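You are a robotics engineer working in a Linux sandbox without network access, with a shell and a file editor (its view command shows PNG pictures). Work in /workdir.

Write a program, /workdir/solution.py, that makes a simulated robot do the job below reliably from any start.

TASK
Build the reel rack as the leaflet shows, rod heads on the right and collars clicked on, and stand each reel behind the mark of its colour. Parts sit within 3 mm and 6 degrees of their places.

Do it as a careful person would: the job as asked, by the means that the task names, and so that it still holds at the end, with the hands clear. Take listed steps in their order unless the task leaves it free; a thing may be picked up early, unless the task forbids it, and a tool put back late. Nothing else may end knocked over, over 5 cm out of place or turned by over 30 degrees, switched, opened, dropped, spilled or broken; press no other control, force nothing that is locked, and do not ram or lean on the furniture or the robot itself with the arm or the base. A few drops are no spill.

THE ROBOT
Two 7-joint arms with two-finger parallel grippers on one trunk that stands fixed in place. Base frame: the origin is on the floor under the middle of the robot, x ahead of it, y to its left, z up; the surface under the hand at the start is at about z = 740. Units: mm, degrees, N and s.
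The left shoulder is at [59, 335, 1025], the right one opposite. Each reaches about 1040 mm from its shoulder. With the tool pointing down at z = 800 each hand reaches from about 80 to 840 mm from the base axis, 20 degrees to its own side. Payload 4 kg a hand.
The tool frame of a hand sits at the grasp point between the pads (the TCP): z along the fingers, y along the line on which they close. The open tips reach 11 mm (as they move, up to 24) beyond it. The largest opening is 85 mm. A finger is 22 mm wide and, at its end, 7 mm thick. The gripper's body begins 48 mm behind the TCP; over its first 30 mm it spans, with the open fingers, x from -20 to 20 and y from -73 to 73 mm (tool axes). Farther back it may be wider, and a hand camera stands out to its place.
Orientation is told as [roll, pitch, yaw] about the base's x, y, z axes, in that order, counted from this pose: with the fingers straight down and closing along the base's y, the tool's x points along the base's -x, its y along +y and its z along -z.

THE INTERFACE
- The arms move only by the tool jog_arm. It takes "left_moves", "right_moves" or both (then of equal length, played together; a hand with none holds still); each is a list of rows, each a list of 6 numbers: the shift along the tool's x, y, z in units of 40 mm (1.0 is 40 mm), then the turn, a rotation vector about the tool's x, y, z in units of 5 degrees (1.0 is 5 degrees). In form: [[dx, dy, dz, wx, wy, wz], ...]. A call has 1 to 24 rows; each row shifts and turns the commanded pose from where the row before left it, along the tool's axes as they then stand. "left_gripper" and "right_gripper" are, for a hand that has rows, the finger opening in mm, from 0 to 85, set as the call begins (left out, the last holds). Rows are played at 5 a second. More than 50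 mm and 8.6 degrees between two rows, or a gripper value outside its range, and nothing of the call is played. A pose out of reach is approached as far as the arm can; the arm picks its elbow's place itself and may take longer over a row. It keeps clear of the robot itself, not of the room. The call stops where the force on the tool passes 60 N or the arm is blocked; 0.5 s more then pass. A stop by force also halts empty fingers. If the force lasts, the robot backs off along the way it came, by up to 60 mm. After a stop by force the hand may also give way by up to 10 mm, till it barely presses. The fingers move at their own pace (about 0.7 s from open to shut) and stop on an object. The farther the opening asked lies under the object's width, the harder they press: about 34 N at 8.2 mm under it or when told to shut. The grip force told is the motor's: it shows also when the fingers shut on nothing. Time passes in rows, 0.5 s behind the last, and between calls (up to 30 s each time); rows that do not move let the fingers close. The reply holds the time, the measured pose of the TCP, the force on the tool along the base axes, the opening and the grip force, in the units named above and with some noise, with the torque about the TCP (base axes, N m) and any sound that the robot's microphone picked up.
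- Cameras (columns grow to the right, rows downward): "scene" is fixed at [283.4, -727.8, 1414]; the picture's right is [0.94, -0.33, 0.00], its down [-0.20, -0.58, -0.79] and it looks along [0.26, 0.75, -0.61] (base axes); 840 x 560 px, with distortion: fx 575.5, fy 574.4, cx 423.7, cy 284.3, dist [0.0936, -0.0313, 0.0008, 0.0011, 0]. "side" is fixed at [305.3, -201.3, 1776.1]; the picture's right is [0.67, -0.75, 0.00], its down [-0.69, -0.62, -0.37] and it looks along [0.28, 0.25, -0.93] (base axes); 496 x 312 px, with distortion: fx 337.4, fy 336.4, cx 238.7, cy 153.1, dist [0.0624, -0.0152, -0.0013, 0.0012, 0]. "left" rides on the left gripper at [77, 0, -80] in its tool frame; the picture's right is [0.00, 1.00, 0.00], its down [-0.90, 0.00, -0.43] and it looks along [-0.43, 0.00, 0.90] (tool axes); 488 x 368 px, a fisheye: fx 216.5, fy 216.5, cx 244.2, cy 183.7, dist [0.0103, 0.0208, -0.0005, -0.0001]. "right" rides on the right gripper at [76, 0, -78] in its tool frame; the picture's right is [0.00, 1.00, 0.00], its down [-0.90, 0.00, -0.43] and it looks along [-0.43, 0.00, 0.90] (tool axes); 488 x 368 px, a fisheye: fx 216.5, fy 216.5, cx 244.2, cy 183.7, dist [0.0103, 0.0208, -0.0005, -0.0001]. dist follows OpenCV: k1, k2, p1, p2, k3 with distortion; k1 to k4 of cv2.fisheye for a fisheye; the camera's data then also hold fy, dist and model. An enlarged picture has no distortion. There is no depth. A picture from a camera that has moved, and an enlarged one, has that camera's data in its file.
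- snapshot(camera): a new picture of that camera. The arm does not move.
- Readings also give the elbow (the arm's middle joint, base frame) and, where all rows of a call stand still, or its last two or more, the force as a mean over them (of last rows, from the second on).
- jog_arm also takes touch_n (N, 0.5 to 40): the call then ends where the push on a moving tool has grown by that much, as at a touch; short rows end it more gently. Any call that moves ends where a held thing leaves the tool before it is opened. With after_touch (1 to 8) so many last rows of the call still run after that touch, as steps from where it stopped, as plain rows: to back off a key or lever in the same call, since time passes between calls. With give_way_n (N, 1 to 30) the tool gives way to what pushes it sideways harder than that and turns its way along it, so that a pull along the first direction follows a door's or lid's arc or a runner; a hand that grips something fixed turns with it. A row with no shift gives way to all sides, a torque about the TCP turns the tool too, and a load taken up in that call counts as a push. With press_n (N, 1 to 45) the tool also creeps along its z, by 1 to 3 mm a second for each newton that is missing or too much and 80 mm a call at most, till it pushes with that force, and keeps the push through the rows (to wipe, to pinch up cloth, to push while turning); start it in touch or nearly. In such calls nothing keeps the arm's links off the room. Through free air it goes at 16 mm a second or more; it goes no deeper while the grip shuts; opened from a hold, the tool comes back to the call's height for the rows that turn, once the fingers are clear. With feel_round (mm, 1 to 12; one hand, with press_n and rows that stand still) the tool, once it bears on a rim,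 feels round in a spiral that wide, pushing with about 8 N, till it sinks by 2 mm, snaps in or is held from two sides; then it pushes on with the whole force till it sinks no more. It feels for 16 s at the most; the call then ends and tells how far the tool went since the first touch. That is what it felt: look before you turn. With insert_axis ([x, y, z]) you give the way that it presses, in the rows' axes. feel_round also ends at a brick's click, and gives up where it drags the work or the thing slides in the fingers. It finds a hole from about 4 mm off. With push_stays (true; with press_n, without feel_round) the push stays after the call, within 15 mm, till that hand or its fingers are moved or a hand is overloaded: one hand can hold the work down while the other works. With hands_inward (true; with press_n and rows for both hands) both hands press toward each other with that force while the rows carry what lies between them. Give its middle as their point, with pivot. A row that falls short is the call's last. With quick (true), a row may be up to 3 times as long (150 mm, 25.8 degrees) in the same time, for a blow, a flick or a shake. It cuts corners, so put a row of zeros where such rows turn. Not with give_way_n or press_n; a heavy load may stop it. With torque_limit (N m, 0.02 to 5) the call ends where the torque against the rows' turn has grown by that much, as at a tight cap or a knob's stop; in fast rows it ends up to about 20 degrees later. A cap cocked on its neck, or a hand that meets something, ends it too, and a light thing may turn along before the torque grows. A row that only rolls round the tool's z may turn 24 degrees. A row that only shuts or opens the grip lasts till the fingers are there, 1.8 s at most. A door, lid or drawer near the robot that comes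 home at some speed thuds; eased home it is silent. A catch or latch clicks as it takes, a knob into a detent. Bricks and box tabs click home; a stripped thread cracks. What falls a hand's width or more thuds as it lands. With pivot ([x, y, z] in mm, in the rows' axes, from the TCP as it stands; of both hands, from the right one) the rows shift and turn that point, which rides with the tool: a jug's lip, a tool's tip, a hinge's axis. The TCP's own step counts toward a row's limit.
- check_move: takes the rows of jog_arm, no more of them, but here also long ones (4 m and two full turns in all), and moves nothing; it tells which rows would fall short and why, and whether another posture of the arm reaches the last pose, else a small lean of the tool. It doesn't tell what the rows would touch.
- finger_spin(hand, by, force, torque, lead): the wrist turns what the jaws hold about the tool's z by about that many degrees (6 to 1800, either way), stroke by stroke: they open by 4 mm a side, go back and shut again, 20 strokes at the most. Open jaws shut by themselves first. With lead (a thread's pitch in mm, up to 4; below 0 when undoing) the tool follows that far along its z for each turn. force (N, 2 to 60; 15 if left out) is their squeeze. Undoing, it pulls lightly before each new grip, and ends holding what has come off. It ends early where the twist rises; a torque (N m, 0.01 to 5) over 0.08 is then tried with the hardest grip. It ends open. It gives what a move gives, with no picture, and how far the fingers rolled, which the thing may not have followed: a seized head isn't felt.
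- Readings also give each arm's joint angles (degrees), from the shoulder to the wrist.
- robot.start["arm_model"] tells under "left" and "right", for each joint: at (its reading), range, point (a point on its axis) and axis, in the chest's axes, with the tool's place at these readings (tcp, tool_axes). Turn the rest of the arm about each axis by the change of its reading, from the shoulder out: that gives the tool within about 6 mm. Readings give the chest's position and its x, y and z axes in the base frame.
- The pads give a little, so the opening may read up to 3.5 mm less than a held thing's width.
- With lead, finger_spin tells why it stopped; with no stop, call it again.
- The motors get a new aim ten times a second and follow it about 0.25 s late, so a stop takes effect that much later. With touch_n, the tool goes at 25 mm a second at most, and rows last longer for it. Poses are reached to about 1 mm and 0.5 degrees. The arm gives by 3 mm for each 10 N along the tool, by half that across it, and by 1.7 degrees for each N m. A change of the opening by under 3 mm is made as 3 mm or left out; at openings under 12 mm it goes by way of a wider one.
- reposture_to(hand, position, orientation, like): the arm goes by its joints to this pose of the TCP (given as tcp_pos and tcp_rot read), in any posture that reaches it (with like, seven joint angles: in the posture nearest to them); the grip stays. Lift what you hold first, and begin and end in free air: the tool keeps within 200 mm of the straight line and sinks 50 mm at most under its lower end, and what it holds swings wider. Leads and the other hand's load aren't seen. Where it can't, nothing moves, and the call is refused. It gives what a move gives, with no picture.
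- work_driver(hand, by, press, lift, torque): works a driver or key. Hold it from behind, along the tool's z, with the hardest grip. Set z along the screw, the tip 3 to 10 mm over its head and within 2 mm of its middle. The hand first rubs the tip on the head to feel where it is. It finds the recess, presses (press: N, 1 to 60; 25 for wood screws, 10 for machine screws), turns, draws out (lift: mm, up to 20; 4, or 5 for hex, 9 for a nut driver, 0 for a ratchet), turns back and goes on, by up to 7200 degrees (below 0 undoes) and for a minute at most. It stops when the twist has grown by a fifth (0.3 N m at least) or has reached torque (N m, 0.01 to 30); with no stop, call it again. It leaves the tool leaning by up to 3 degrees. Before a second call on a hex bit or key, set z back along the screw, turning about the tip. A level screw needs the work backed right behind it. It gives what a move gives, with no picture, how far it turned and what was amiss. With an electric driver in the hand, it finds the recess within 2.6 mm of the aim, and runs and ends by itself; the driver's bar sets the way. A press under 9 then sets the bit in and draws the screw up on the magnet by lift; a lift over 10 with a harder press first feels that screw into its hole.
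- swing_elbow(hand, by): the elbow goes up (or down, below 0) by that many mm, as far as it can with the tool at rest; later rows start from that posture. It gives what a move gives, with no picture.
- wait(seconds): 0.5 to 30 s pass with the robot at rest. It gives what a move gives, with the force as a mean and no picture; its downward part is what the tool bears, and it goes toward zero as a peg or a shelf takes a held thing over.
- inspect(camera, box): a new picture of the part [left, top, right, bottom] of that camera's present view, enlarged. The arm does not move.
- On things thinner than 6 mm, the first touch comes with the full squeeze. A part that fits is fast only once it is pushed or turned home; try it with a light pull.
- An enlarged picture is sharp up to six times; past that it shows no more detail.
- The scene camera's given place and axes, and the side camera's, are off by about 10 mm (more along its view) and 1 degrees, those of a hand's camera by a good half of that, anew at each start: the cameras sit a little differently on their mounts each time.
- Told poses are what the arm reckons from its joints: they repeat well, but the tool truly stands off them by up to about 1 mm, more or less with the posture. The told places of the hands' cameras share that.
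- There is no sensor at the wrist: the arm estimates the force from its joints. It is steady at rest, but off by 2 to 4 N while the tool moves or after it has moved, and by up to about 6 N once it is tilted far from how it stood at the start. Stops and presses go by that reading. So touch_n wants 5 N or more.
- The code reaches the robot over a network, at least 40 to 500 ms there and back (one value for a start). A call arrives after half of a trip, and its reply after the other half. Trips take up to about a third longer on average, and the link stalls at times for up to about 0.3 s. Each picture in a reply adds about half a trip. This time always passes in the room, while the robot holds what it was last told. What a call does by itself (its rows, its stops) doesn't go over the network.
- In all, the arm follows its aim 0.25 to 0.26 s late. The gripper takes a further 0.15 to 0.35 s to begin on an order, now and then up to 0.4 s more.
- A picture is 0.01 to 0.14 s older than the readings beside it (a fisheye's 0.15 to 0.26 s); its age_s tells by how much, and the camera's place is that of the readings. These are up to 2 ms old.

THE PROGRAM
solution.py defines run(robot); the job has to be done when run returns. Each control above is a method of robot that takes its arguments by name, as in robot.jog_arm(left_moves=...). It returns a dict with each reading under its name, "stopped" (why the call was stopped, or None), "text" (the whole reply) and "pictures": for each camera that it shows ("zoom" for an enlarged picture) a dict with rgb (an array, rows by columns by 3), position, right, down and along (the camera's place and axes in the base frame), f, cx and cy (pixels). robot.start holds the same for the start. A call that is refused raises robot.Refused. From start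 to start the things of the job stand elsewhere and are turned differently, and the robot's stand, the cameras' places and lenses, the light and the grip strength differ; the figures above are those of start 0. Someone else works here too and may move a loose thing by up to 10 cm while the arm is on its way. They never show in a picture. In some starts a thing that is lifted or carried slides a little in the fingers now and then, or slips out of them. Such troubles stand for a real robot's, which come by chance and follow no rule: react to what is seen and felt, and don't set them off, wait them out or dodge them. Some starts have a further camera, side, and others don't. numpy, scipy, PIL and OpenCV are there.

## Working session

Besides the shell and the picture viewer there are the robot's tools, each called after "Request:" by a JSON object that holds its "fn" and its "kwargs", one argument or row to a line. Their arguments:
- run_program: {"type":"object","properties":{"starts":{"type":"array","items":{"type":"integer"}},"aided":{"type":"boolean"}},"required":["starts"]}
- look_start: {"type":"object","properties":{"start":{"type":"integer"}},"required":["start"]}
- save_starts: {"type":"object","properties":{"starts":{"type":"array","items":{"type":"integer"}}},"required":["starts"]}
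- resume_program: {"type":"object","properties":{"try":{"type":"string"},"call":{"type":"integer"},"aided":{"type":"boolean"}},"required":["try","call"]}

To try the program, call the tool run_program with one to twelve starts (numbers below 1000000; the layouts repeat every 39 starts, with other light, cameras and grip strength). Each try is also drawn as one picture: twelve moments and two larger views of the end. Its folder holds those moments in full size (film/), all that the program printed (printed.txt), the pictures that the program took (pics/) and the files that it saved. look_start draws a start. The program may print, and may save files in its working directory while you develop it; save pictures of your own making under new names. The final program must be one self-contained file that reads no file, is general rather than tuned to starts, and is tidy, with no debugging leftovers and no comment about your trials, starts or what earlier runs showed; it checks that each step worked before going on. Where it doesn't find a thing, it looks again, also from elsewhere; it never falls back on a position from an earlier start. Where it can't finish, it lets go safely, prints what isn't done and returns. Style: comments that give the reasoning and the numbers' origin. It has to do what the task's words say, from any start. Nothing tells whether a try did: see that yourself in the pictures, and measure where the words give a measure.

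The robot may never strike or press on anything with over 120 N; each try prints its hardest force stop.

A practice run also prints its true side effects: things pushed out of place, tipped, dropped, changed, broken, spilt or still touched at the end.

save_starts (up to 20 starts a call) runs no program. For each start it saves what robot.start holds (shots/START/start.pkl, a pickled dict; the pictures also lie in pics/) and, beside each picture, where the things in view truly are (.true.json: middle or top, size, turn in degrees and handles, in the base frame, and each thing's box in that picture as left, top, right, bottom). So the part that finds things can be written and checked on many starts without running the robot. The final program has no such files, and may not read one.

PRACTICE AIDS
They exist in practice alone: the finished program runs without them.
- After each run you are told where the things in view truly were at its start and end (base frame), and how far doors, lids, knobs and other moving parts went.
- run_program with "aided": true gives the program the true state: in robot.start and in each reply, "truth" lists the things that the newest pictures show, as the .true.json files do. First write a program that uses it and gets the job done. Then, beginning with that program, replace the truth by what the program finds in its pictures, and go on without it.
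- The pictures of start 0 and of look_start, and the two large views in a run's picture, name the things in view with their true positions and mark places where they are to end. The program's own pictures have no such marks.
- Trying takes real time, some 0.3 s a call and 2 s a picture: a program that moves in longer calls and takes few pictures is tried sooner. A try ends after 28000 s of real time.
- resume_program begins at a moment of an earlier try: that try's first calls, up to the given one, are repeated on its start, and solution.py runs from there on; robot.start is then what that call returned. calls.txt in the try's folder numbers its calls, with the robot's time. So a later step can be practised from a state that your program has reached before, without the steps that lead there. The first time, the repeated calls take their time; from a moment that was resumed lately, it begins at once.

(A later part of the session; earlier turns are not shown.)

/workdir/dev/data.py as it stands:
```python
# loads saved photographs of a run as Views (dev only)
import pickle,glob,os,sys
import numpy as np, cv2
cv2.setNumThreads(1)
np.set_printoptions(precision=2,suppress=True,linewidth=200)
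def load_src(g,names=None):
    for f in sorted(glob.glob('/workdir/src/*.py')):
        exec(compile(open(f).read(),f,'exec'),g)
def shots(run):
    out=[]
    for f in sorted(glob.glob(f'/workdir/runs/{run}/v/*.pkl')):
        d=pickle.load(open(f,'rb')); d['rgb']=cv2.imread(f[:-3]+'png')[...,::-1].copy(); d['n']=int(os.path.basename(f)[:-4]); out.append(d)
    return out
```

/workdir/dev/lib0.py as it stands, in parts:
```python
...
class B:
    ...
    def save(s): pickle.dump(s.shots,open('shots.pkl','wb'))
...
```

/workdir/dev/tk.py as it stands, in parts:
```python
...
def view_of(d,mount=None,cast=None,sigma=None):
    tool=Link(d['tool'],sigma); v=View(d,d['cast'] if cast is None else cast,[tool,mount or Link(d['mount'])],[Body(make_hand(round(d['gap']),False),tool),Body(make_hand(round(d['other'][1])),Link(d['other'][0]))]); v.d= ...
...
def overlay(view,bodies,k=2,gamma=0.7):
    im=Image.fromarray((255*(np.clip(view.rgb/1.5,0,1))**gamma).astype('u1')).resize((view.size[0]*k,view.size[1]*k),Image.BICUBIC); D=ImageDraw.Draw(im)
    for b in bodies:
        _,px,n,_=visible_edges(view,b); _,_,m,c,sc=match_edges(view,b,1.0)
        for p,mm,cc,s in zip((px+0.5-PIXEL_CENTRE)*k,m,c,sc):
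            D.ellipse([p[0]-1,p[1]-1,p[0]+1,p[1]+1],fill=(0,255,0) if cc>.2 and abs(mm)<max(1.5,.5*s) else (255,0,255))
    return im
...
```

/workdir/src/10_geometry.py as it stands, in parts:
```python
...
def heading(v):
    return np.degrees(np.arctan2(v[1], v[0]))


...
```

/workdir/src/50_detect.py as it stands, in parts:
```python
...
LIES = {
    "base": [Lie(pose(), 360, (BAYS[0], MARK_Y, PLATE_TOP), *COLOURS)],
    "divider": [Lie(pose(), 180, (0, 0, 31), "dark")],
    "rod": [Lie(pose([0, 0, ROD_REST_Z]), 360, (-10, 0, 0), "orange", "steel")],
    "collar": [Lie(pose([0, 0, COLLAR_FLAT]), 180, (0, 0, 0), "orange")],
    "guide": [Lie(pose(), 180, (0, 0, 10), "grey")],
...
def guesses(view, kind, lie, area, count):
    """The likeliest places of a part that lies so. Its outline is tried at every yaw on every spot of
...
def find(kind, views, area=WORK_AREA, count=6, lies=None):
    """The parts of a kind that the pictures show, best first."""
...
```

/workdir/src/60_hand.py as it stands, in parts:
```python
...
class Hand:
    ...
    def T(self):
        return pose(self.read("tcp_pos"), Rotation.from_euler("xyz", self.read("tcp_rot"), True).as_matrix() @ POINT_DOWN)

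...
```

```bash
cd /workdir && cat src/70_job.py
```

```text
# ----------------------------------------------------------------------------
# The job
# ----------------------------------------------------------------------------

TRIES = 5
GUARD = 9.0  # N: a touch that ends a careful move; the reading drifts by up to 4 N
KIT = {**dict.fromkeys(COLOURS, 1), "rod": 2, "divider": 5, "guide": 1, "collar": 2}  # easiest to tell first


class Job:
    def __init__(self, robot):
        self.rig = Rig(robot)
        self.hands = {"left": self.rig.left, "right": self.rig.right}
        self.rack, self.load = None, None
        self.loose, self.fitted, self.not_parts = [], {}, []
        self.clutter = np.full(MAP_SIZE, TABLE + 110, np.float32)  # until surveyed: as high as the reels

    # ---- moving about

    def assembly(self):
        return [self.rack, *self.fitted.values()] if self.rack else []

    def relief(self, margin, without=None):
        held_base = self.load and self.load.kind == "base"
        bodies = self.loose + ([] if held_base else self.assembly())
        return Relief(self.clutter, [body for body in bodies if body is not without], margin)

    def crowded(self, hand, poses):
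        other = self.rig.other(hand).body()
        return any(overlap(body, other, 30.0) or overlap(other, body, 30.0) for body in map(hand.body, poses))

    def travel(self, hand, goal, grip=None):
        """Goes straight to the goal or, if anything is in the way, just high enough over it."""
        points, step = make_hand(round(max(hand.gap, grip or 0))).skin, FAST
        if self.load and self.load.hand is hand:
            points, step = np.vstack([points, apply(self.load.in_hand, self.load.shape.skin)]), CARRY
        relief, line = self.relief(8), [hand.aim] + hand.path([goal], 8.0)
        needed = np.array([T[2, 3] + 9.5 - relief.clearance(apply(T, points)) for T in line])
        goals = [goal]
        if (needed > [T[2, 3] for T in line]).any():
            goals = [shifted(T, Z * max(needed.max() - T[2, 3], 0)) for T in (hand.aim, goal)] + goals
        if self.crowded(hand, hand.path(goals, FAST)[::2] + [goal]):
            self.park(self.rig.other(hand))
        hand.move(*goals, step=step, grip=grip, rest=1)

    def park(self, hand):
        at = np.array([400, hand.side * 430, 1020])
        goal = tool_down(at, heading(at - hand.shoulder) + np.clip(hand.winding(hand.aim), 60, 300))
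        if np.linalg.norm(hand.T[:3, 3] - at) > 5:
            hand.move(shifted(hand.aim, Z * max(900 - hand.aim[2, 3], 0)), goal)

    # ---- looking

    def look(self, hand, points, margin=10.0):
        view = hand.photograph(points, margin)
        view.screens += self.assembly()
        if self.load:
            view.screens.append(self.load)
        return view

    def watch(self, hand, points, toward_eye, distances=(300, 350, 400, 450)):
        """Photographs the points from that direction, with the least awkward pose of the hand."""
        target, ray = (points.min(0) + points.max(0)) / 2, -unit(toward_eye)
        mount, relief, choices = hand.mount.T, self.relief(15), []
        for yaw in range(0, 360, 15):
            upright = tool_down((0, 0, 0), yaw)[:3, :3]
            swing = Rotation.align_vectors(ray, upright @ mount[:3, 2])[0].as_rotvec(degrees=True)
            lean = max(np.linalg.norm(swing) - 10, 0)  # 10 degrees off the camera's axis is clear of the fingers
            axes = turn(swing, lean) @ upright
            for distance in distances:
                T = pose(target - distance * ray - axes @ mount[:3, 3], axes)
                if hand.can_take(T) and T[0, 3] - WRIST_BEHIND_TCP * T[0, 2] > 230:  # the wrist keeps off the trunk
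                    choices.append((lean + 0.1 * abs(hand.winding(T) - hand.winding(hand.aim)) + 0.2 * distance, T))
        for _, T in sorted(choices, key=lambda choice: choice[0]):
            if relief.clearance(apply(T, make_hand(85).skin)) > 15 and not (self.load and self.crowded(hand, [T])):
                self.travel(hand, T, grip=85)
                return self.look(hand, points)
        raise Setback(f"the {hand.name} hand has nowhere to watch from")

    def wide_views(self):
        """Four pictures from 300 mm up that cover the table, one hand inward while the other is outward."""
        views = []
        for hand in self.hands.values():
            if hand.T[2, 3] < 1000:
                self.park(hand)
        for ys in ((130, -370), (370, -130)):
            self.rig.move_both(*([tool_down((540, y, 1040), 90 * np.sign(y))] for y in ys), rest=1,
                               grips=dict.fromkeys(self.hands.values(), 85))
            for hand, y in zip(self.hands.values(), ys):
                views.append(hand.photograph(box([270, 850], [y - 220 * hand.side, y + 180 * hand.side], [TABLE]), 0))
        return views

    def survey(self, views=None):
        """Finds all parts that are still loose, and what else stands about."""
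        done = [seat.kind for seat in SEATS if seat.name in self.fitted]
        views = views or self.wide_views()
        if self.fitted:
            self.follow_rack(views)
        result = Survey(views, {kind: n - done.count(kind) for kind, n in KIT.items() if n > done.count(kind)}, self.assembly())
        self.loose, self.clutter = result.parts, result.clutter

    def follow_rack(self, views):
        """Finds the rack again, wherever it has gone."""
        for view in views:
            view.screens += self.assembly()
        if refine(self.rack, views).merit < GOOD_MERIT["base"]:
            for view in views:
                view.screens = list(view.hands)
            found = find("base", views, count=2)
            if not found or found[0].merit < 0.3:
                raise Setback("the rack is not in sight")
            self.rack.chain[0].T = found[0].chain[0].T
        self.level_rack()
        for view in views:
            view.screens = list(view.hands)

    def level_rack(self):
        """Takes the rack's latest place and yaw as the start of the next fit."""
        link = self.rack.chain[0]
        link.first = link.T = level((*link.T[:2, 3], TABLE), heading(link.T[:3, 0]))

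    def calibrate(self):
        """Finds the base, and from three pictures of it with each hand turned differently, where the
        cameras truly sit on the hands: they are up to 16 mm off their told places."""
        wide = self.wide_views()
        base, views = find_base(wide, WORK_AREA), []
        middle = base.middle * [1, 1, 0] + Z * TABLE
        for hand in (self.rig.right, self.rig.left):
            self.park(self.rig.other(hand))
            hand.mount.T = hand.told_mount
            for winding in (90, 180, 270)[::hand.side]:
                T = tool_down(middle + 175 * Z, heading(middle - hand.shoulder) + winding) @ pose((-45, 0, 0))
                hand.move(hand.within_reach(T, middle), rest=1)
                view = hand.photograph(base.points, 20)
                seen = find_base([view], middle[:2] + [[-170], [170]])
                tool = view.chain[0]
                tool.T, tool.sigma = base.T @ inv(seen.T) @ tool.T, np.array(ARM_ERROR)
                views.append(view)
        rack = Part("base", base.lie, level((*base.T[:2, 3], TABLE), heading(base.T[:3, 0])), [30, 30, 0.1, 0.02, 0.02, 8])
        for hand in self.hands.values():
            hand.mount.sigma = np.array([8, 8, 12, 0.7, 0.7, 0.7])
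        agreements = fit([(view, rack) for view in views], (2, 2, 1.5, 1, 1, 0.6))
        for hand in self.hands.values():
            hand.mount.sigma = None
        if min(agreements) < 0.75 or max(apart(view.chain[0].first, view.chain[0].T)[0] for view in views) > 3:
            raise Setback("the pictures of the base don't agree")
        self.rack = Part("base", base.lie, rack.T)
        self.survey(wide)

    # ---- picking up and setting down

    def plan(self, part, grips, hands, fits=lambda load: True):
        """The best load that a hand can make of the part: in reach, clear of all else, fit for its purpose."""
        reliefs = [self.relief(margin, without=part) for margin in (0, 2, 5)]
        best, least = None, np.inf
        for rank, grip in enumerate(grips):
            points = make_hand(grip.opening).skin
            for lean, tool in grip.tools(part.T):
                for hand in hands:
                    cost = lean + 2 * rank + 0.01 * hand.stretch(tool) + 0.02 * abs(hand.winding(tool) - 180)
                    if cost < least and hand.can_take(tool) and hand.can_take(backed_off(tool, HOVER)):
                        swept = np.vstack([apply(backed_off(tool, back), points) for back in (0, 15, 40)])
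                        tight = sum(relief.clearance(swept) < 0 for relief in reliefs)
                        load = Load(hand, part, grip, tool)
                        if tight < 3 and cost + 8 * tight ** 2 < least and fits(load):
                            best, least = load, cost + 8 * tight ** 2
        return best

    def find_again(self, hand, part):
        """Updates the part from a close picture; tells how far it was off."""
        view = self.look(hand, part.points, 25)
        view.screens = [body for body in view.screens if body is not part]
        anchor = apply(part.chain[0].T, part.lie.anchor)
        others = [other for other in self.loose if other is not part]
        found = [seen for seen in find(part.kind, [view], anchor[:2] + [[-24], [24]], 3, [part.lie])
                 if seen.merit > CLOSE_MERIT[part.kind] and not any(overlap(seen, other, -2.0) for other in others)]
        if not found:
            raise Setback(f"the {part.kind} is no longer where it was")
        T = found[0].chain[0].T
        if abs(wrap(heading(T[:3, 0]) - heading(part.chain[0].T[:3, 0]))) > 90 and part.kind != "base":
            T = T @ level(2 * (inv(T) @ found[0].T)[:3, 3] * [1, 1, 0], 180)  # the same outline, end for end
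        off = np.linalg.norm(apply(T @ part.lie.T, part.shape.skin) - part.points, axis=1).max()
        part.chain[0].first = part.chain[0].T = T
        part.merit = found[0].merit
        return off

    def pick(self, part, plan):
        """Looks at the part from above its grasp and again from just before it, then takes it."""
        load = plan()
        for _ in range(3):
            if load is None:
                break
            hand, hover = load.hand, backed_off(load.grasp, HOVER)
            self.travel(hand, hover, grip=85)
            self.find_again(hand, part)
            load = plan()
            if load and load.hand is hand and apart(hover, backed_off(load.grasp, HOVER))[1] < 20:
                break
        if load is None or load.hand is not hand:
            raise Setback(f"there is no good grasp on the {part.kind}")
        tool, grip = load.grasp, load.grip
        depth = finger_tip(grip.width) - apply(load.in_hand, part.shape.skin)[:, 2].min()
        hand.move(backed_off(tool, min(depth + 14, HOVER)), step=CARRY, grip=grip.opening, rest=3)
        if part.kind != "rod" and agreement(self.look(hand, part.points), part, 2.0) < 0.35:
            raise Setback(f"the {part.kind} has moved")
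        if hand.move(tool, step=SLOW, rest=1, touch_n=GUARD):
            raise Setback(f"the fingers met something on the way to the {part.kind}")
        hand.set_grip(0)
        if abs(hand.gap - grip.width + 1) > 3:
            raise Setback(f"the fingers closed to {hand.gap:.1f} mm on the {part.kind}")
        self.load = load
        if part in self.loose:
            self.loose.remove(part)

    def release(self, back=HOVER):
        load, self.load = self.load, None
        hand = load.hand
        hand.set_grip(min(load.grip.opening, hand.gap + (4 if load.kind in COLOURS else 8)))
        hand.resync()
        hand.move(backed_off(hand.aim, 25), step=2 * SLOW)
        hand.move(backed_off(hand.aim, back - 25), rest=1)

    def set_down(self, part, T):
        """Lays the load on the table at the level pose T, and finds it there."""
        load, hand = self.load, self.load.hand
        tool = load.tool_for(T @ part.lie.T)
        self.travel(hand, shifted(tool, 14 * Z))
        hand.move(shifted(tool, -0.5 * Z), step=3.0, rest=1, touch_n=GUARD + 6 * (part.kind == "base"))
        self.release()
        part.chain[0].first = part.chain[0].T = T
        if part is not self.rack:
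            self.loose.append(part)

    def rack_place(self):
        """A place before the robot, marks toward it, with room for the hands to bring rods and collars."""
        now = self.relief(14, without=self.rack)
        later = Relief(self.clutter, [part for part in self.loose if part.kind != "divider"], 6)
        footprint = grid(np.arange(-93, 94, 6), np.arange(-91, 59, 6), [1])
        lanes = grid(np.arange(-160, 345, 6), np.arange(-60, 61, 6), [12])
        spots = grid(np.arange(350, 560, 10), np.arange(-260, 60, 10), [TABLE]).reshape(-1, 3)
        for spot in spots[np.argsort(np.hypot(2 * (spots[:, 0] - 420), spots[:, 1] + 100))]:
            T = level(spot, -90)
            if now.clearance(apply(T, footprint)) > 0 and later.clearance(apply(T, lanes)) > 0:
                return T
        raise Setback("there is no room to build the rack")

    def bring_base(self):
        place = self.rack_place()
        self.pick(self.rack, lambda: self.plan(self.rack, GRIPS["base"], self.hands.values(),
                                               lambda load: load.hand.can_take(load.tool_for(place))))
        hand = self.load.hand
        self.set_down(self.rack, place)
        hand.set_grip(85)
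        self.find_again(hand, self.rack)
        self.level_rack()

    # ---- fetching a part for its seat

    def seat_tool(self, load, seat):
        """The tool's pose that has the load in its seat, or None if the arm can't take it."""
        tools = [load.tool_for(self.rack.T @ T, load.kind in ROUND) for T in seat.poses]
        way = self.rack.T[:3, :3] @ seat.way
        tools = [T for T in tools if load.hand.can_take(T) and load.hand.can_take(shifted(T, -seat.standoff * way))]
        return min(tools, key=lambda T: abs(load.hand.winding(T) - 190), default=None)

    def plan_for(self, part, seat):
        return self.plan(part, GRIPS[part.kind], [self.hands[name] for name in seat.hands],
                         lambda load: self.seat_tool(load, seat) is not None)

    def bring_nearer(self, part, seat):
        """Moves a part that can't be taken as its seat needs to a free spot, turned as it will sit."""
        relief, yaw = self.relief(45, without=part), heading((self.rack.T @ seat.poses[0])[:3, 0])
        spots = grid(np.arange(330, 640, 20), np.arange(-320, 320, 20), [TABLE]).reshape(-1, 3)
        for spot in spots[np.argsort(np.linalg.norm(spots[:, :2] - (500, 90), axis=1))]:
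            there = Part(part.kind, part.lie, level(spot, yaw))
            if relief.clearance(there.points + Z) > 0 and self.plan_for(there, seat):
                grips = OTHER_GRIPS.get(part.kind, []) + GRIPS[part.kind]
                self.pick(part, lambda: self.plan(part, grips, self.hands.values(),
                                                  lambda load: load.hand.can_take(load.tool_for(there.T))))
                return self.set_down(part, there.chain[0].T)
        raise Setback(f"there is no free spot for the {part.kind}")

    def find_open_end(self, collar):
        """Turns the collar's x toward its open end: the blind hole shows darker than the face round it."""
        toward_robot = -np.sign(collar.T[:2, 0] @ (collar.middle[:2] - self.rig.left.shoulder[:2]))
        view = self.watch(self.rig.left, collar.points, toward_robot * collar.T[:3, 0] + Z, (200, 250, 300))
        if refine(collar, [view]).merit < CLOSE_MERIT["collar"]:
            raise Setback("the collar is no longer where it was")
        hole, face = (sample(view.tone("light"), view.project(apply(collar.T, ring(toward_robot * COLLAR_LENGTH / 2, r)))).mean()
                      for r in (2.5, 6.8))
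        LOG('hole', hole / face)
        if (hole < 0.85 * face) != (toward_robot > 0):
            collar.chain[0].first = collar.chain[0].T = collar.chain[0].T @ level((0, 0, 0), 180)

    def fetch(self, seat):
        parts = [part for part in self.loose if part.kind == seat.kind]
        if not parts:
            raise Setback(f"no {seat.kind} is in sight")
        part = min(parts, key=lambda part: abs(part.middle[1] - self.rack.T[1, 3]))
        if part.kind == "collar":
            self.find_open_end(part)
        if self.plan_for(part, seat) is None:
            self.bring_nearer(part, seat)
        self.pick(part, lambda: self.plan_for(part, seat))

    # ---- putting a part into its seat

    def line_up(self, seat):
        """Holds the load before its seat, measures it against the rack in the same pictures, and corrects."""
        load, hand = self.load, self.load.hand

        def goal():
            tool = self.seat_tool(load, seat)
            if tool is None:
                raise Setback(f"the rack is out of reach for the {seat.name}")
            return shifted(tool, -seat.standoff * self.rack.T[:3, :3] @ seat.way)

        self.travel(hand, goal())
        for _ in range(3):
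            self.level_rack()
            near = apply(self.rack.T, box([-93, 93], [-91, 58], [PLATE_TOP]))
            views = [] if load.kind == "rod" else [self.look(hand, near, 0)]
            if load.kind == "collar":
                views.append(self.look(hand, load.points))
            for eye in seat.eyes:
                middle = apply(load.T, (ROD_LENGTH if load.kind == "rod" else 0, 0, 0))
                views.append(self.watch(self.rig.other(hand), middle + box([-70, 70], [-70, 70], [0]), self.rack.T[:3, :3] @ eye))
                views[-1].chain[0].sigma = 2 * np.array(ARM_ERROR)
            agreements = fit([(view, body) for body in (self.rack, load) for view in views], (9, 9, 6, 4, 2.5, 1.5, 1, 0.6))
            LOG('line_up', seat.name, np.round(agreements, 2), 'slide', twist(inv(load.chain[1].first) @ load.chain[1].T), 'rack', twist(inv(self.rack.chain[0].first) @ self.rack.T))
            DRAW(views, [self.rack, load])
            if max(agreements[:len(views)]) < 0.5:
                raise Setback("the rack is not where it was")
            if max(agreements[len(views):]) < 0.4:
                raise Setback(f"the {seat.name} is not in the fingers as it was")
            shift, angle = apart(hand.T, goal())
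            hand.settle(goal(), apply(load.in_hand, leading_points(load, seat)))
            if shift < 5 and angle < 3:
                return

    def push_home(self, seat):
        load, hand = self.load, self.load.hand
        tool, way = self.seat_tool(load, seat), self.rack.T[:3, :3] @ seat.way
        start = hand.aim
        home = shifted(start, way * ((tool[:3, 3] - start[:3, 3]) @ way))
        if load.kind == "collar":
            self.back_rod(seat)
        if load.kind == "rod":
            self.park(self.rig.left)
        hand.move(shifted(home, 1.0 * way), step=4.0, rest=1, touch_n=min(GUARD + 3, seat.force))
        LOG('short', (home[:3, 3] - hand.T[:3, 3]) @ way, 'side', twist(inv(tool) @ hand.T))
        if (home[:3, 3] - hand.T[:3, 3]) @ way > (12 if load.kind == "collar" else 4):
            raise Setback(f"the {seat.name} did not go in")
        if load.kind == "collar":
            other = self.rig.other(hand)
            self.rig.play({hand: hand.path([shifted(hand.aim, 12 * way)], 1.0), other: other.path([shifted(other.aim, -6 * way)], 0.5)},
                          pressing=True, touch_n=seat.force)
        elif load.kind not in COLOURS:
            hand.move(shifted(home, 9 * way), step=1.5, pressing=True, touch_n=seat.force)
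        LOG('pushed', (home[:3, 3] - hand.T[:3, 3]) @ way)
        hand.resync()
        hand.move(rest=2, pressing=True)

    def back_rod(self, seat):
        """Sets the right hand's shut fingers behind the rod's head, so that the collar doesn't push it out."""
        hand, y = self.rig.right, seat.poses[0][1, 3]
        at = apply(self.rack.T, (WALL_OUTSIDE + HEAD_LENGTH + 11, y, HOLE_Z - 7 + finger_tip(0)))
        tool, out = tool_down(at, heading(-self.rack.T[:3, 0])), self.rack.T[:3, 0]
        self.travel(hand, shifted(tool, 22 * out), grip=0)
        hand.move(tool, step=3.0, rest=1, touch_n=GUARD)

    def confirm(self, seat, hand):
        body = Body(SHAPES[seat.kind], self.rack.chain[0], Link(seat.poses[0], [2, 2, 2, 2, 2, 2]))
        self.level_rack()
        hand.set_grip(85)
        views = [self.look(hand, np.vstack([body.points, self.rack.points]), 0)]
        if seat.kind == "divider":
            views.append(self.look(self.rig.other(hand), body.points, 25))
            views[-1].chain[0].sigma = 2 * np.array(ARM_ERROR)
        for view in views:
            view.screens.append(body)
        agreements = fit([(view, b) for b in (self.rack, body) for view in views], (6, 4, 2.5, 1.5, 1, 0.6))
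        LOG('confirm', seat.name, np.round(agreements, 2), twist(inv(seat.poses[0]) @ body.chain[1].T), 'rack', twist(inv(self.rack.chain[0].first) @ self.rack.T))
        DRAW(views, [self.rack, body])
        self.fitted[seat.name] = Body(body.shape, self.rack.chain[0], Link(seat.poses[0]))

    def fill(self, seat):
        if self.load is None:
            self.fetch(seat)
        hand = self.load.hand
        self.line_up(seat)
        self.push_home(seat)
        self.release()
        if seat.kind == "collar":
            other = self.rig.other(hand)
            other.move(shifted(other.T, 15 * self.rack.T[:3, 0]), step=SLOW)
        self.confirm(seat, hand)


CLOSE_MERIT = {"base": 0.6, "rod": 0.35, "divider": 0.55, "guide": 0.45, "collar": 0.7, **dict.fromkeys(COLOURS, 0.5)}


def leading_points(load, seat):
    return {"rod": [(ROD_LENGTH, 0, 0)], "divider": [(0, -52, 0), (0, 52, 0)], "guide": [(-73, 0, 0), (73, 0, 0)]}.get(load.kind, [(0, 0, 0)])


def find_base(views, area):
    """The base in the picture that shows it best, before the cameras' places are known."""
    found = []
    for view in views:
        for guess in guesses(view, "base", LIES["base"][0], area, 3):
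            found.append(refine(Part("base", guess.lie, guess.T, [10, 10, 10, 0.7, 0.7, 8]), [view], (8, 6, 4, 3, 2, 1.2, 0.8)))
    base = max(found, key=lambda part: part.merit, default=None)
    if base is None or base.merit < GOOD_MERIT["base"]:
        raise Setback("the base is not in sight")
    return base
```

```bash
cd /workdir && cat dev/hooks.py dev/exp_job.py dev/build.sh dev/brief.sh dev/tk.py; ls runs/009_start4 runs/009_start4/v | head -50
```

```text
# ---- development hooks (never part of the final file) ----
import pickle as _pk, time as _tm, os as _os, traceback as _tb
_os.environ['OMP_NUM_THREADS']='1'; cv2.setNumThreads(1)
np.set_printoptions(precision=2,suppress=True,linewidth=200)
_log=open('log.txt','w',buffering=1); _state=dict(n=0,truth={},rig=None,pic=None)
def LOG(*a):
    r=_state['rig']; print('[%d %.0fs]'%(_state['n'],r.reading.get('t',0) if r else 0),*a,file=_log)
_call=Rig.call
def _call2(self,control,**k):
    _state['rig']=self; r=_call(self,control,**k); _state['n']+=1
    if control=='inspect': _state['pic']=r['pictures']['zoom']; _state['tr']=r.get('truth')
    else:
        hs=[h for h in('left','right') if h+'_moves' in k or k.get('hand')==h] or ['left','right']
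        LOG(control,{a:(len(b) if 'moves' in a else b) for a,b in k.items()},*['%s %s %s F%s g%.1f/%.0f q%s'%(h[0],r[h+'_tcp_pos'],r[h+'_tcp_rot'],r[h+'_force'],r[h+'_finger_gap'],r[h+'_grasp_force'],[round(x) for x in r[h+'_joint angles']]) for h in hs if h+'_tcp_pos' in r],
            (r['stopped'] or '')[:110],*['TEXT:'+l for l in r['text'].split('\n') if not l.startswith(('chest','t:','stopped','truth',*[h+'_'+k for h in('left','right') for k in('tcp','force','moment','finger','grasp','joint','elbow')]))],*['KEY:%s=%s'%(a,b) for a,b in r.items() if not a.startswith(('left_','right_','chest','pictures','text','stopped','truth')) and a!='t'])
    return r
Rig.call=_call2
_photo=Hand.photograph
def _photo2(self,*a,**k):
    v=_photo(self,*a,**k); import sys
    tag='/'.join(sys._getframe(i).f_code.co_name for i in (3,2,1)); v.n=_state['n']
    d=dict(_state['pic'],tool=v.chain[0].T.copy(),mount=self.mount.T.copy(),cast=self.cast,gap=self.gap,hand=self.name,tag=tag,truth=_state['tr'],other=(self.rig.other(self).T,self.rig.other(self).gap))
    d.pop('rgb'); _os.makedirs('v',exist_ok=True); _pk.dump(d,open('v/%03d.pkl'%_state['n'],'wb')); cv2.imwrite('v/%03d.png'%_state['n'],_state['pic']['rgb'][...,::-1])
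    LOG('photo',self.name,tag,'f=%d'%d['f']); return v
Hand.photograph=_photo2
def true_things(robot_start):
    return robot_start.get('truth',[])
def DRAW(views,bodies):
    for v in views:
        im=(255*np.clip(v.rgb/1.5,0,1)**.7).astype('u1')[...,::-1].copy()
        for b in bodies:
            _,px,n,_=visible_edges(v,b); _,_,m,c,sc=match_edges(v,b,1.0)
            for p,mm,cc,s in zip(px,m,c,sc): cv2.circle(im,(int(p[0]),int(p[1])),1,(0,255,0) if cc>.2 and abs(mm)<max(1.5,.5*s) else (255,0,255),-1)
        _os.makedirs('o',exist_ok=True); cv2.imwrite('o/%03d.jpg'%v.n,im)
_fa=Job.find_again
def _fa2(self,hand,part):
    off=_fa(self,hand,part); tr=[t for t in (_state['tr'] or []) if part.kind in t['name']]
    LOG('find_again',part.kind,'off %.1f merit %.2f'%(off,part.merit),part.middle,'yaw %.1f'%heading(part.T[:3,0]),'true',min([t['centre'] for t in tr],key=lambda c:np.linalg.norm(c-part.middle),default=None)); return off
Job.find_again=_fa2
_ag=agreement
def agreement(view,body,tolerance=0.5):
    a=_ag(view,body,tolerance)
    if tolerance>1: LOG('second look',body.kind,'%.2f'%a)
    return a
def SAVE(job,name):
    rig=job.rig; robot=rig.robot; rig.robot=None
    _pk.dump(dict(job=job,n=_state['n']),open('state_%s.pkl'%name.replace(' ','_'),'wb')); rig.robot=robot; LOG('SAVED',name)
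def run(robot):
    job=Job(robot)
    try:
        job.calibrate(); LOG('parts',[(p.kind,*p.middle[:2].round().tolist(),round(float(p.merit),2)) for p in job.loose])
        job.bring_base()
        for seat in SEATS:
            LOG('=====',seat.name); job.fill(seat)
        print('done')
    except Exception as e:
        LOG(_tb.format_exc()); print('FAIL',_state['n'],repr(e)[:200])
    print('cpu %.0f'%_tm.process_time())
#!/bin/bash
# build.sh [extra dev files...]: no argument gives the final file
cd /workdir; if [ $# -eq 0 ]; then cat src/*.py > solution.py; else cat src/*.py dev/hooks.py "$@" > solution.py; fi
python3 -m py_compile solution.py && wc -l solution.py
#!/bin/bash
# brief.sh RUN [regex]: the log without the moves
grep -v "photo\|^  " /workdir/runs/$1/log.txt | awk '!/jog_arm/ || /TEXT:|KEY:/' | sed -E 's/jog_arm.*(TEXT:)/\1/; s/([0-9]\.[0-9]{2})[0-9]+/\1/g; s/  +/ /g' | grep -E "${2:-.}" | cut -c1-${W:-170}
# dev toolkit: loads src pieces
import sys; sys.path.insert(0,'/workdir/dev')
from data import *
from PIL import Image, ImageDraw
load_src(globals()); PIXEL_CENTRE=0.5
def casts(start):
    st=pickle.load(open(f'/workdir/shots/{start}/start.pkl','rb')); return {h:colour_cast(st['pictures'][h]['rgb']) for h in('left','right')}
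def view_of(d,mount=None,cast=None,sigma=None):
    tool=Link(d['tool'],sigma); v=View(d,d['cast'] if cast is None else cast,[tool,mount or Link(d['mount'])],[Body(make_hand(round(d['gap']),False),tool),Body(make_hand(round(d['other'][1])),Link(d['other'][0]))]); v.d=d; return v
def tool_of(r,h): return pose(r[h+'_tcp_pos'],Rotation.from_euler('xyz',r[h+'_tcp_rot'],degrees=True).as_matrix()@POINT_DOWN)
def cam_of(p):
    u,_,vt=np.linalg.svd(np.c_[p['right'],p['down'],p['along']]); return pose(p['position'],u@vt)
def overlay(view,bodies,k=2,gamma=0.7):
    im=Image.fromarray((255*(np.clip(view.rgb/1.5,0,1))**gamma).astype('u1')).resize((view.size[0]*k,view.size[1]*k),Image.BICUBIC); D=ImageDraw.Draw(im)
    for b in bodies:
        _,px,n,_=visible_edges(view,b); _,_,m,c,sc=match_edges(view,b,1.0)
        for p,mm,cc,s in zip((px+0.5-PIXEL_CENTRE)*k,m,c,sc):
            D.ellipse([p[0]-1,p[1]-1,p[0]+1,p[1]+1],fill=(0,255,0) if cc>.2 and abs(mm)<max(1.5,.5*s) else (255,0,255))
    return im
def mont(ims,cols,w=None):
    w=w or ims[0].size[0]; h=int(w*ims[0].size[1]/ims[0].size[0]); M=Image.new('RGB',(cols*w,h*((len(ims)+cols-1)//cols)))
    for i,a in enumerate(ims): M.paste(a.resize((w,h),Image.LANCZOS),((i%cols)*w,(i//cols)*h))
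    return M
def fit_params(make,par,free,pairs_of,iters=4,reach=1.0):
    """alternating Gauss-Newton on shape parameters, with the links marginalised"""
    for it in range(iters):
        sh=make(par); pairs=pairs_of(sh); sc=fit(pairs,(reach,max(.6,reach*.6)))
        links=list({id(l):l for p in pairs for b in p for l in b.chain if l.sigma is not None}.values()); ix={id(l):6*i for i,l in enumerate(links)}
        n=6*len(links); Js=[];ms=[];ws=[]
        shs=[]
        for k in free:
            q=dict(par); q[k]+=1e-3; shs.append(make(q))
        for v,b in pairs:
            pts,rates,m,c,s=match_edges(v,b,reach)
            J=np.zeros((len(pts),n+len(free)))
            for sg,mv in((1,b),(-1,v)):
                for l,mo in mv.motions(pts): J[:,ix[id(l)]:ix[id(l)]+6]+=sg*np.einsum('nij,nj->ni',mo,rates)
            key=[k for k in sh if sh[k] is b.shape] if isinstance(sh,dict) else [None]
            if key and len(pts):
                from scipy.spatial import cKDTree
                loc=apply(inv(b.T),pts)
                for i,s2 in enumerate(shs):
                    s2=s2[key[0]] if key[0] is not None else s2
                    d,j=cKDTree(s2.samples[:,:3]).query(loc)
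                    dd=np.where(d[:,None]<0.02,(s2.samples[j,:3]-loc)/1e-3,0)
                    J[:,n+i]=((dd@b.T[:3,:3].T)*rates).sum(1)
            Js.append(J);ms.append(m);ws.append(c/(1+(m/np.maximum(1,.3*reach*s))**2)**2)
        J=np.vstack(Js);m=np.concatenate(ms);w=np.concatenate(ws)
        st=np.r_[np.concatenate([l.sigma for l in links])**-2.,[1/9.]*len(free)]
        dr=np.r_[np.concatenate([twist(inv(l.first)@l.T) for l in links]),[0]*len(free)]
        H=J.T*w@J+np.diag(st); x=np.linalg.solve(H,J.T@(w*m)-st*dr); sd=np.sqrt(np.diag(np.linalg.inv(H)))[n:]
        for l in links: l.T=l.T@from_twist(x[ix[id(l)]:ix[id(l)]+6])
        for i,k in enumerate(free): par[k]+=x[n+i]
    print('rms px %.2f'%np.sqrt((w*m*m).sum()/w.sum()),'agree',np.round(sc,2))
    print(' '.join('%s=%.2f(%.2f)'%(k,par[k],s) for k,s in zip(free,sd)))
    return pairs
np.set_printoptions(precision=2,suppress=True,linewidth=200)
runs/009_start4:
calls.txt
film
film.png
log.txt
o
pics
printed.txt
solution.py
v

runs/009_start4/v:
003.pkl
003.png
004.pkl
004.png
006.pkl
006.png
007.pkl
007.png
010.pkl
010.png
012.pkl
012.png
014.pkl
014.png
017.pkl
017.png
019.pkl
019.png
021.pkl
021.png
023.pkl
023.png
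025.pkl
025.png
034.pkl
034.png
036.pkl
036.png
038.pkl
038.png
042.pkl
042.png
044.pkl
044.png
056.pkl
056.png
057.pkl
057.png
```

```bash
cd /workdir && tail -32 runs/009_start4/log.txt | cut -c1-330; ls runs/009_start4/v | tail -12; cat dev/data.py; python3 - <<'E'
from PIL import Image
ims=[Image.open(f'/workdir/runs/009_start4/v/{n}.png') for n in sorted(__import__('os').listdir('/workdir/runs/009_start4/v')) if 0] 
import glob
fs=sorted(glob.glob('/workdir/runs/009_start4/v/*.png'))[-4:]
print(fs)
M=Image.new('RGB',(488*2,488*2))
for i,f in enumerate(fs): M.paste(Image.open(f),((i%2)*488,(i//2)*488))
M.save('/workdir/tmp/m.png')
E
```

```text
[222 461s] find_again collar off 2.1 merit 1.00 [751.75 -16.08 748.83] yaw -107.6 true [752.0, -16.0, 749.0]
[223 464s] jog_arm {'left_moves': 6, 'left_gripper': 25.0} l [742.1, -13.0, 795.6] [-0.2, 12.1, 162.3] F[0.6, -0.2, 0.7] g25.2/0 q[37, 71, 37, 35, -36, 68, 2]  TEXT:left_mean force: [0.72, -0.64, 0.08] TEXT:right_mean force: [-1.42, 0.04, -0.34] TEXT:left joints allow a turn about the tool's z of: [180.0, -180.0] KEY:left joints
[224 464s] photo left pick/look/_photo2 f=1756
[224 464s] second look collar 1.00
[225 467s] jog_arm {'touch_n': 9.0, 'left_moves': 7} l [748.0, -14.3, 767.7] [-0.2, 11.9, 162.4] F[0.3, 0.0, -0.3] g25.2/0 q[36, 75, 39, 33, -38, 67, 2]  TEXT:left joints allow a turn about the tool's z of: [180.0, -180.0] KEY:left joints allow a turn about the tool's z of=[180.0, -180.0]
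[226 468s] jog_arm {'left_moves': 1, 'left_gripper': 0.0} l [747.9, -14.4, 767.7] [-0.1, 11.9, 162.4] F[0.7, 0.0, -0.6] g17.2/32 q[36, 75, 39, 33, -38, 67, 2]  TEXT:left_mean force: [0.47, -0.05, -0.34] TEXT:right_mean force: [-1.4, -0.02, -0.37] TEXT:left joints allow a turn about the tool's z of: [180.0, -180.0] KEY:left joint
[227 472s] jog_arm {'left_moves': 17} l [486.0, 100.8, 780.9] [0.1, 11.9, 180.0] F[1.6, -0.5, -0.9] g17.2/32 q[58, 44, 38, 111, -44, 28, 8]  TEXT:left joints allow a turn about the tool's z of: [260.0, -210.0] KEY:left joints allow a turn about the tool's z of=[260.0, -210.0]
[228 474s] jog_arm {'touch_n': 9.0, 'left_moves': 6} l [486.0, 100.2, 767.0] [0.0, 11.9, 179.9] F[0.8, 0.0, 0.9] g17.2/31 q[56, 45, 36, 111, -46, 26, 9]  TEXT:left joints allow a turn about the tool's z of: [270.0, -210.0] KEY:left joints allow a turn about the tool's z of=[270.0, -210.0]
[229 476s] jog_arm {'left_moves': 1, 'left_gripper': 25.0} l [485.9, 100.3, 766.9] [0.0, 11.9, 179.9] F[1.2, -0.1, -0.6] g25.2/0 q[56, 45, 36, 111, -46, 26, 9]  TEXT:left_mean force: [1.11, -0.12, -0.17] TEXT:right_mean force: [-1.29, -0.48, -0.55] TEXT:left joints allow a turn about the tool's z of: [270.0, -210.0] KEY:left joi
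[230 477s] jog_arm {'left_moves': 3} l [480.0, 100.4, 791.4] [0.1, 12.0, 179.9] F[1.3, -0.1, -0.7] g25.2/0 q[60, 42, 40, 111, -44, 30, 8]  TEXT:left joints allow a turn about the tool's z of: [270.0, -210.0] KEY:left joints allow a turn about the tool's z of=[270.0, -210.0]
[231 479s] jog_arm {'left_moves': 3} l [463.9, 100.5, 869.1] [0.1, 11.9, 179.9] F[1.7, -0.5, -2.0] g25.2/0 q[68, 34, 50, 110, -33, 40, -1]  TEXT:left joints allow a turn about the tool's z of: [270.0, -200.0] KEY:left joints allow a turn about the tool's z of=[270.0, -200.0]
[232 483s] jog_arm {'left_moves': 13, 'left_gripper': 85.0} l [490.6, 104.6, 869.6] [0.0, -0.1, -90.2] F[1.2, -1.5, -0.3] g85.3/0 q[66, 50, 69, 95, -50, 70, -75]  TEXT:left joints allow a turn about the tool's z of: [340.0, -110.0] KEY:left joints allow a turn about the tool's z of=[340.0, -110.0]
[233 483s] photo left find_again/look/_photo2 f=1430
[233 483s] Traceback (most recent call last):
  File "solution.py", line 1443, in run
    LOG('=====',seat.name); job.fill(seat)
                            ~~~~~~~~^^^^^^
  File "solution.py", line 1360, in fill
    self.fetch(seat)
    ~~~~~~~~~~^^^^^^
  File "solution.py", line 1275, in fetch
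    self.pick(part, lambda: self.plan_for(part, seat))
    ~~~~~~~~~^^^^^^^^^^^^^^^^^^^^^^^^^^^^^^^^^^^^^^^^^
  File "solution.py", line 1166, in pick
    self.find_again(hand, part)
    ~~~~~~~~~~~~~~~^^^^^^^^^^^^
  File "solution.py", line 1426, in _fa2
    off=_fa(self,hand,part); tr=[t for t in (_state['tr'] or []) if part.kind in t['name']]
  File "solution.py", line 1149, in find_again
    raise Setback(f"the {part.kind} is no longer where it was")
<run_path>.Setback: the collar is no longer where it was

203.pkl
203.png
218.pkl
218.png
220.pkl
220.png
222.pkl
222.png
224.pkl
224.png
233.pkl
233.png
# loads saved photographs of a run as Views (dev only)
import pickle,glob,os,sys
import numpy as np, cv2
cv2.setNumThreads(1)
np.set_printoptions(precision=2,suppress=True,linewidth=200)
def load_src(g,names=None):
    for f in sorted(glob.glob('/workdir/src/*.py')):
        exec(compile(open(f).read(),f,'exec'),g)
def shots(run):
    out=[]
    for f in sorted(glob.glob(f'/workdir/runs/{run}/v/*.pkl')):
        d=pickle.load(open(f,'rb')); d['rgb']=cv2.imread(f[:-3]+'png')[...,::-1].copy(); d['n']=int(os.path.basename(f)[:-4]); out.append(d)
    return out
['/workdir/runs/009_start4/v/220.png', '/workdir/runs/009_start4/v/222.png', '/workdir/runs/009_start4/v/224.png', '/workdir/runs/009_start4/v/233.png']
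```

View /workdir/tmp/m.png

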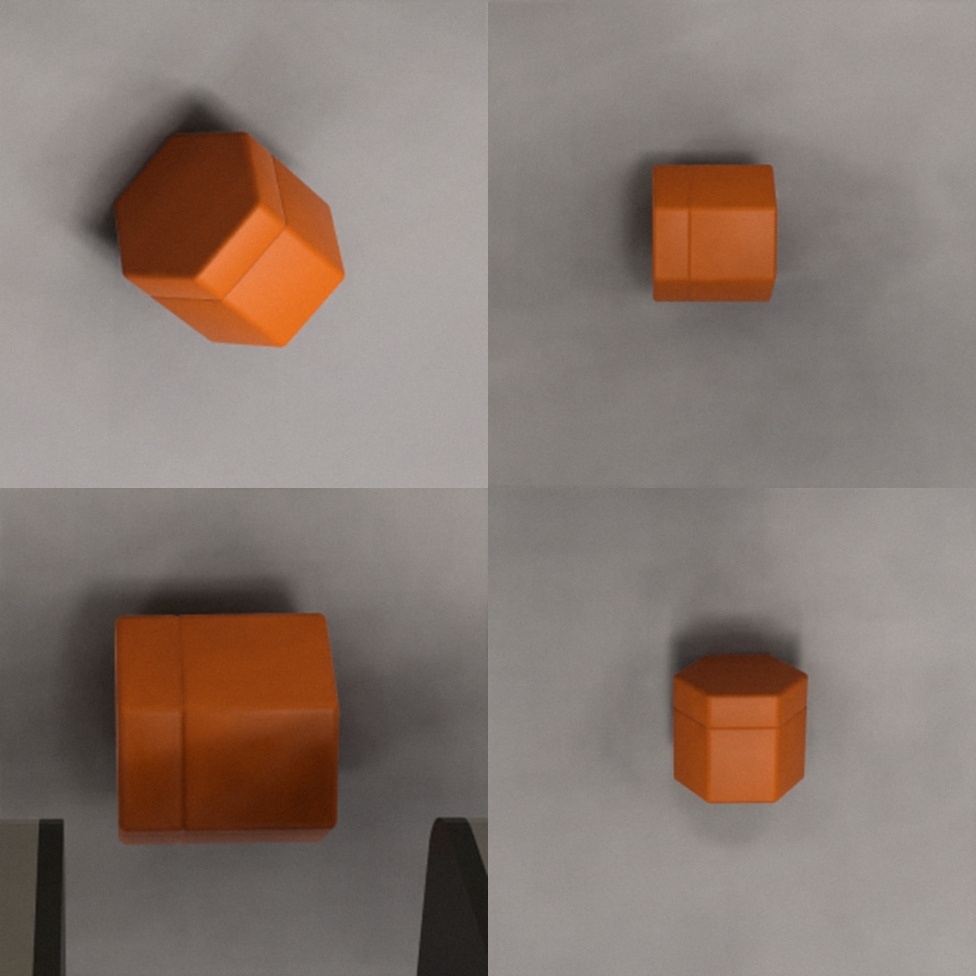

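```bash
cd /workdir && cat > dev/dbg2.py <<'E'
from tk import *
S={d['n']:d for d in shots('009_start4')}
v=view_of(S[233])
for c in [(491,100),(500,90)]:
    area=np.array(c)+[[-24],[24]]
    g=guesses(v,'collar',LIES['collar'][0],area,3); print([(p.middle,heading(p.T[:3,0])) for p in g])
    f=find('collar',[v],area,3); print([(p.middle,heading(p.T[:3,0]),p.merit) for p in f])
overlay(v,f[:1]).save('/workdir/tmp/m.png')
print([t for t in S[233]['truth'] if 'collar' in t['name']])
E
cd dev && python3 dbg2.py
```

```text
[(array([491.  ,  97.  , 748.65]), np.float64(0.0)), (array([491.  , 109.  , 748.65]), np.float64(15.000000000000002)), (array([482.  , 103.  , 748.65]), np.float64(59.99999999999999))]
[(array([490.4 ,  98.74, 748.7 ]), np.float64(-10.364153145515958), np.float64(0.53125))]
[(array([491.  ,  99.  , 748.65]), np.float64(0.0)), (array([491.  ,  87.  , 748.65]), np.float64(15.000000000000002)), (array([491.  , 111.  , 748.65]), np.float64(89.99999999999999))]
[(array([490.42,  98.77, 748.71]), np.float64(-10.145409289498701), np.float64(0.546875))]
[{'name': 'orange collar', 'centre': [730.0, 142.0, 749.0], 'size': [17.0, 20.0, 17.0], 'yaw': 83.0, 'tilt': 90, 'foot_top_z': [740.0, 757.0]}, {'name': 'orange collar', 'centre': [491.0, 100.0, 749.0], 'size': [17.0, 20.0, 17.0], 'yaw': 73.0, 'tilt': 90, 'foot_top_z': [740.0, 757.0]}]
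```

```bash
cd /workdir && tail -22 runs/009_start1/log.txt | sed -E 's/TEXT:left joints.*//; s/TEXT:right joints.*//' | cut -c1-400; cat runs/009_start1/printed.txt; tail -8 runs/009_start1/calls.txt | cut -c1-250; ls runs/009_start1/film
```

```text
[28 70s] jog_arm {'right_moves': 1, 'right_gripper': 0.0} r [561.3, -100.1, 771.3] [0.0, 0.0, -103.0] F[-1.9, -2.3, 1.8] g60.3/40 q[19, 50, -9, 83, 10, 47, 45]  TEXT:left_mean force: [-1.42, -1.16, 0.18] TEXT:right_mean force: [1.27, -1.14, -0.03] 
[29 75s] jog_arm {'right_moves': 22} r [406.6, -99.4, 785.0] [0.1, -0.3, 0.1] F[0.6, -1.4, 0.3] g3.2/2 q[11, 42, -34, 111, 38, 38, 112] stopped in row 22 (right hand): the held thing left the tool; the commanded pose is now the measured one 
[29 75s] Traceback (most recent call last):
  File "solution.py", line 1441, in run
    job.bring_base()
    ~~~~~~~~~~~~~~^^
  File "solution.py", line 1223, in bring_base
    self.set_down(self.rack, place)
    ~~~~~~~~~~~~~^^^^^^^^^^^^^^^^^^
  File "solution.py", line 1198, in set_down
    self.travel(hand, shifted(tool, 14 * Z))
    ~~~~~~~~~~~^^^^^^^^^^^^^^^^^^^^^^^^^^^^^
  File "solution.py", line 1015, in travel
    hand.move(*goals, step=step, grip=grip, rest=1)
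    ~~~~~~~~~^^^^^^^^^^^^^^^^^^^^^^^^^^^^^^^^^^^^^^
  File "solution.py", line 769, in move
    return self.rig.play({self: poses}, {self: grip}, **options)
           ~~~~~~~~~~~~~^^^^^^^^^^^^^^^^^^^^^^^^^^^^^^^^^^^^^^^^
  File "solution.py", line 847, in play
    raise Setback(stopped)
<run_path>.Setback: stopped in row 22 (right hand): the held thing left the tool; the commanded pose is now the measured one

FAIL 29 Setback('stopped in row 22 (right hand): the held thing left the tool; the commanded pose is now the measured one')
cpu 22
22 61.9 s jog_arm
23 63.0 s jog_arm
24 63.1 s inspect
25 65.1 s jog_arm
26 65.2 s inspect
27 68.1 s jog_arm
28 70.0 s jog_arm
29 75.3 s jog_arm
00_0s.png
01_6s.png
02_11s.png
03_16s.png
04_24s.png
05_32s.png
06_32s.png
07_57s.png
08_62s.png
09_68s.png
10_75s.png
11_75s.png
```

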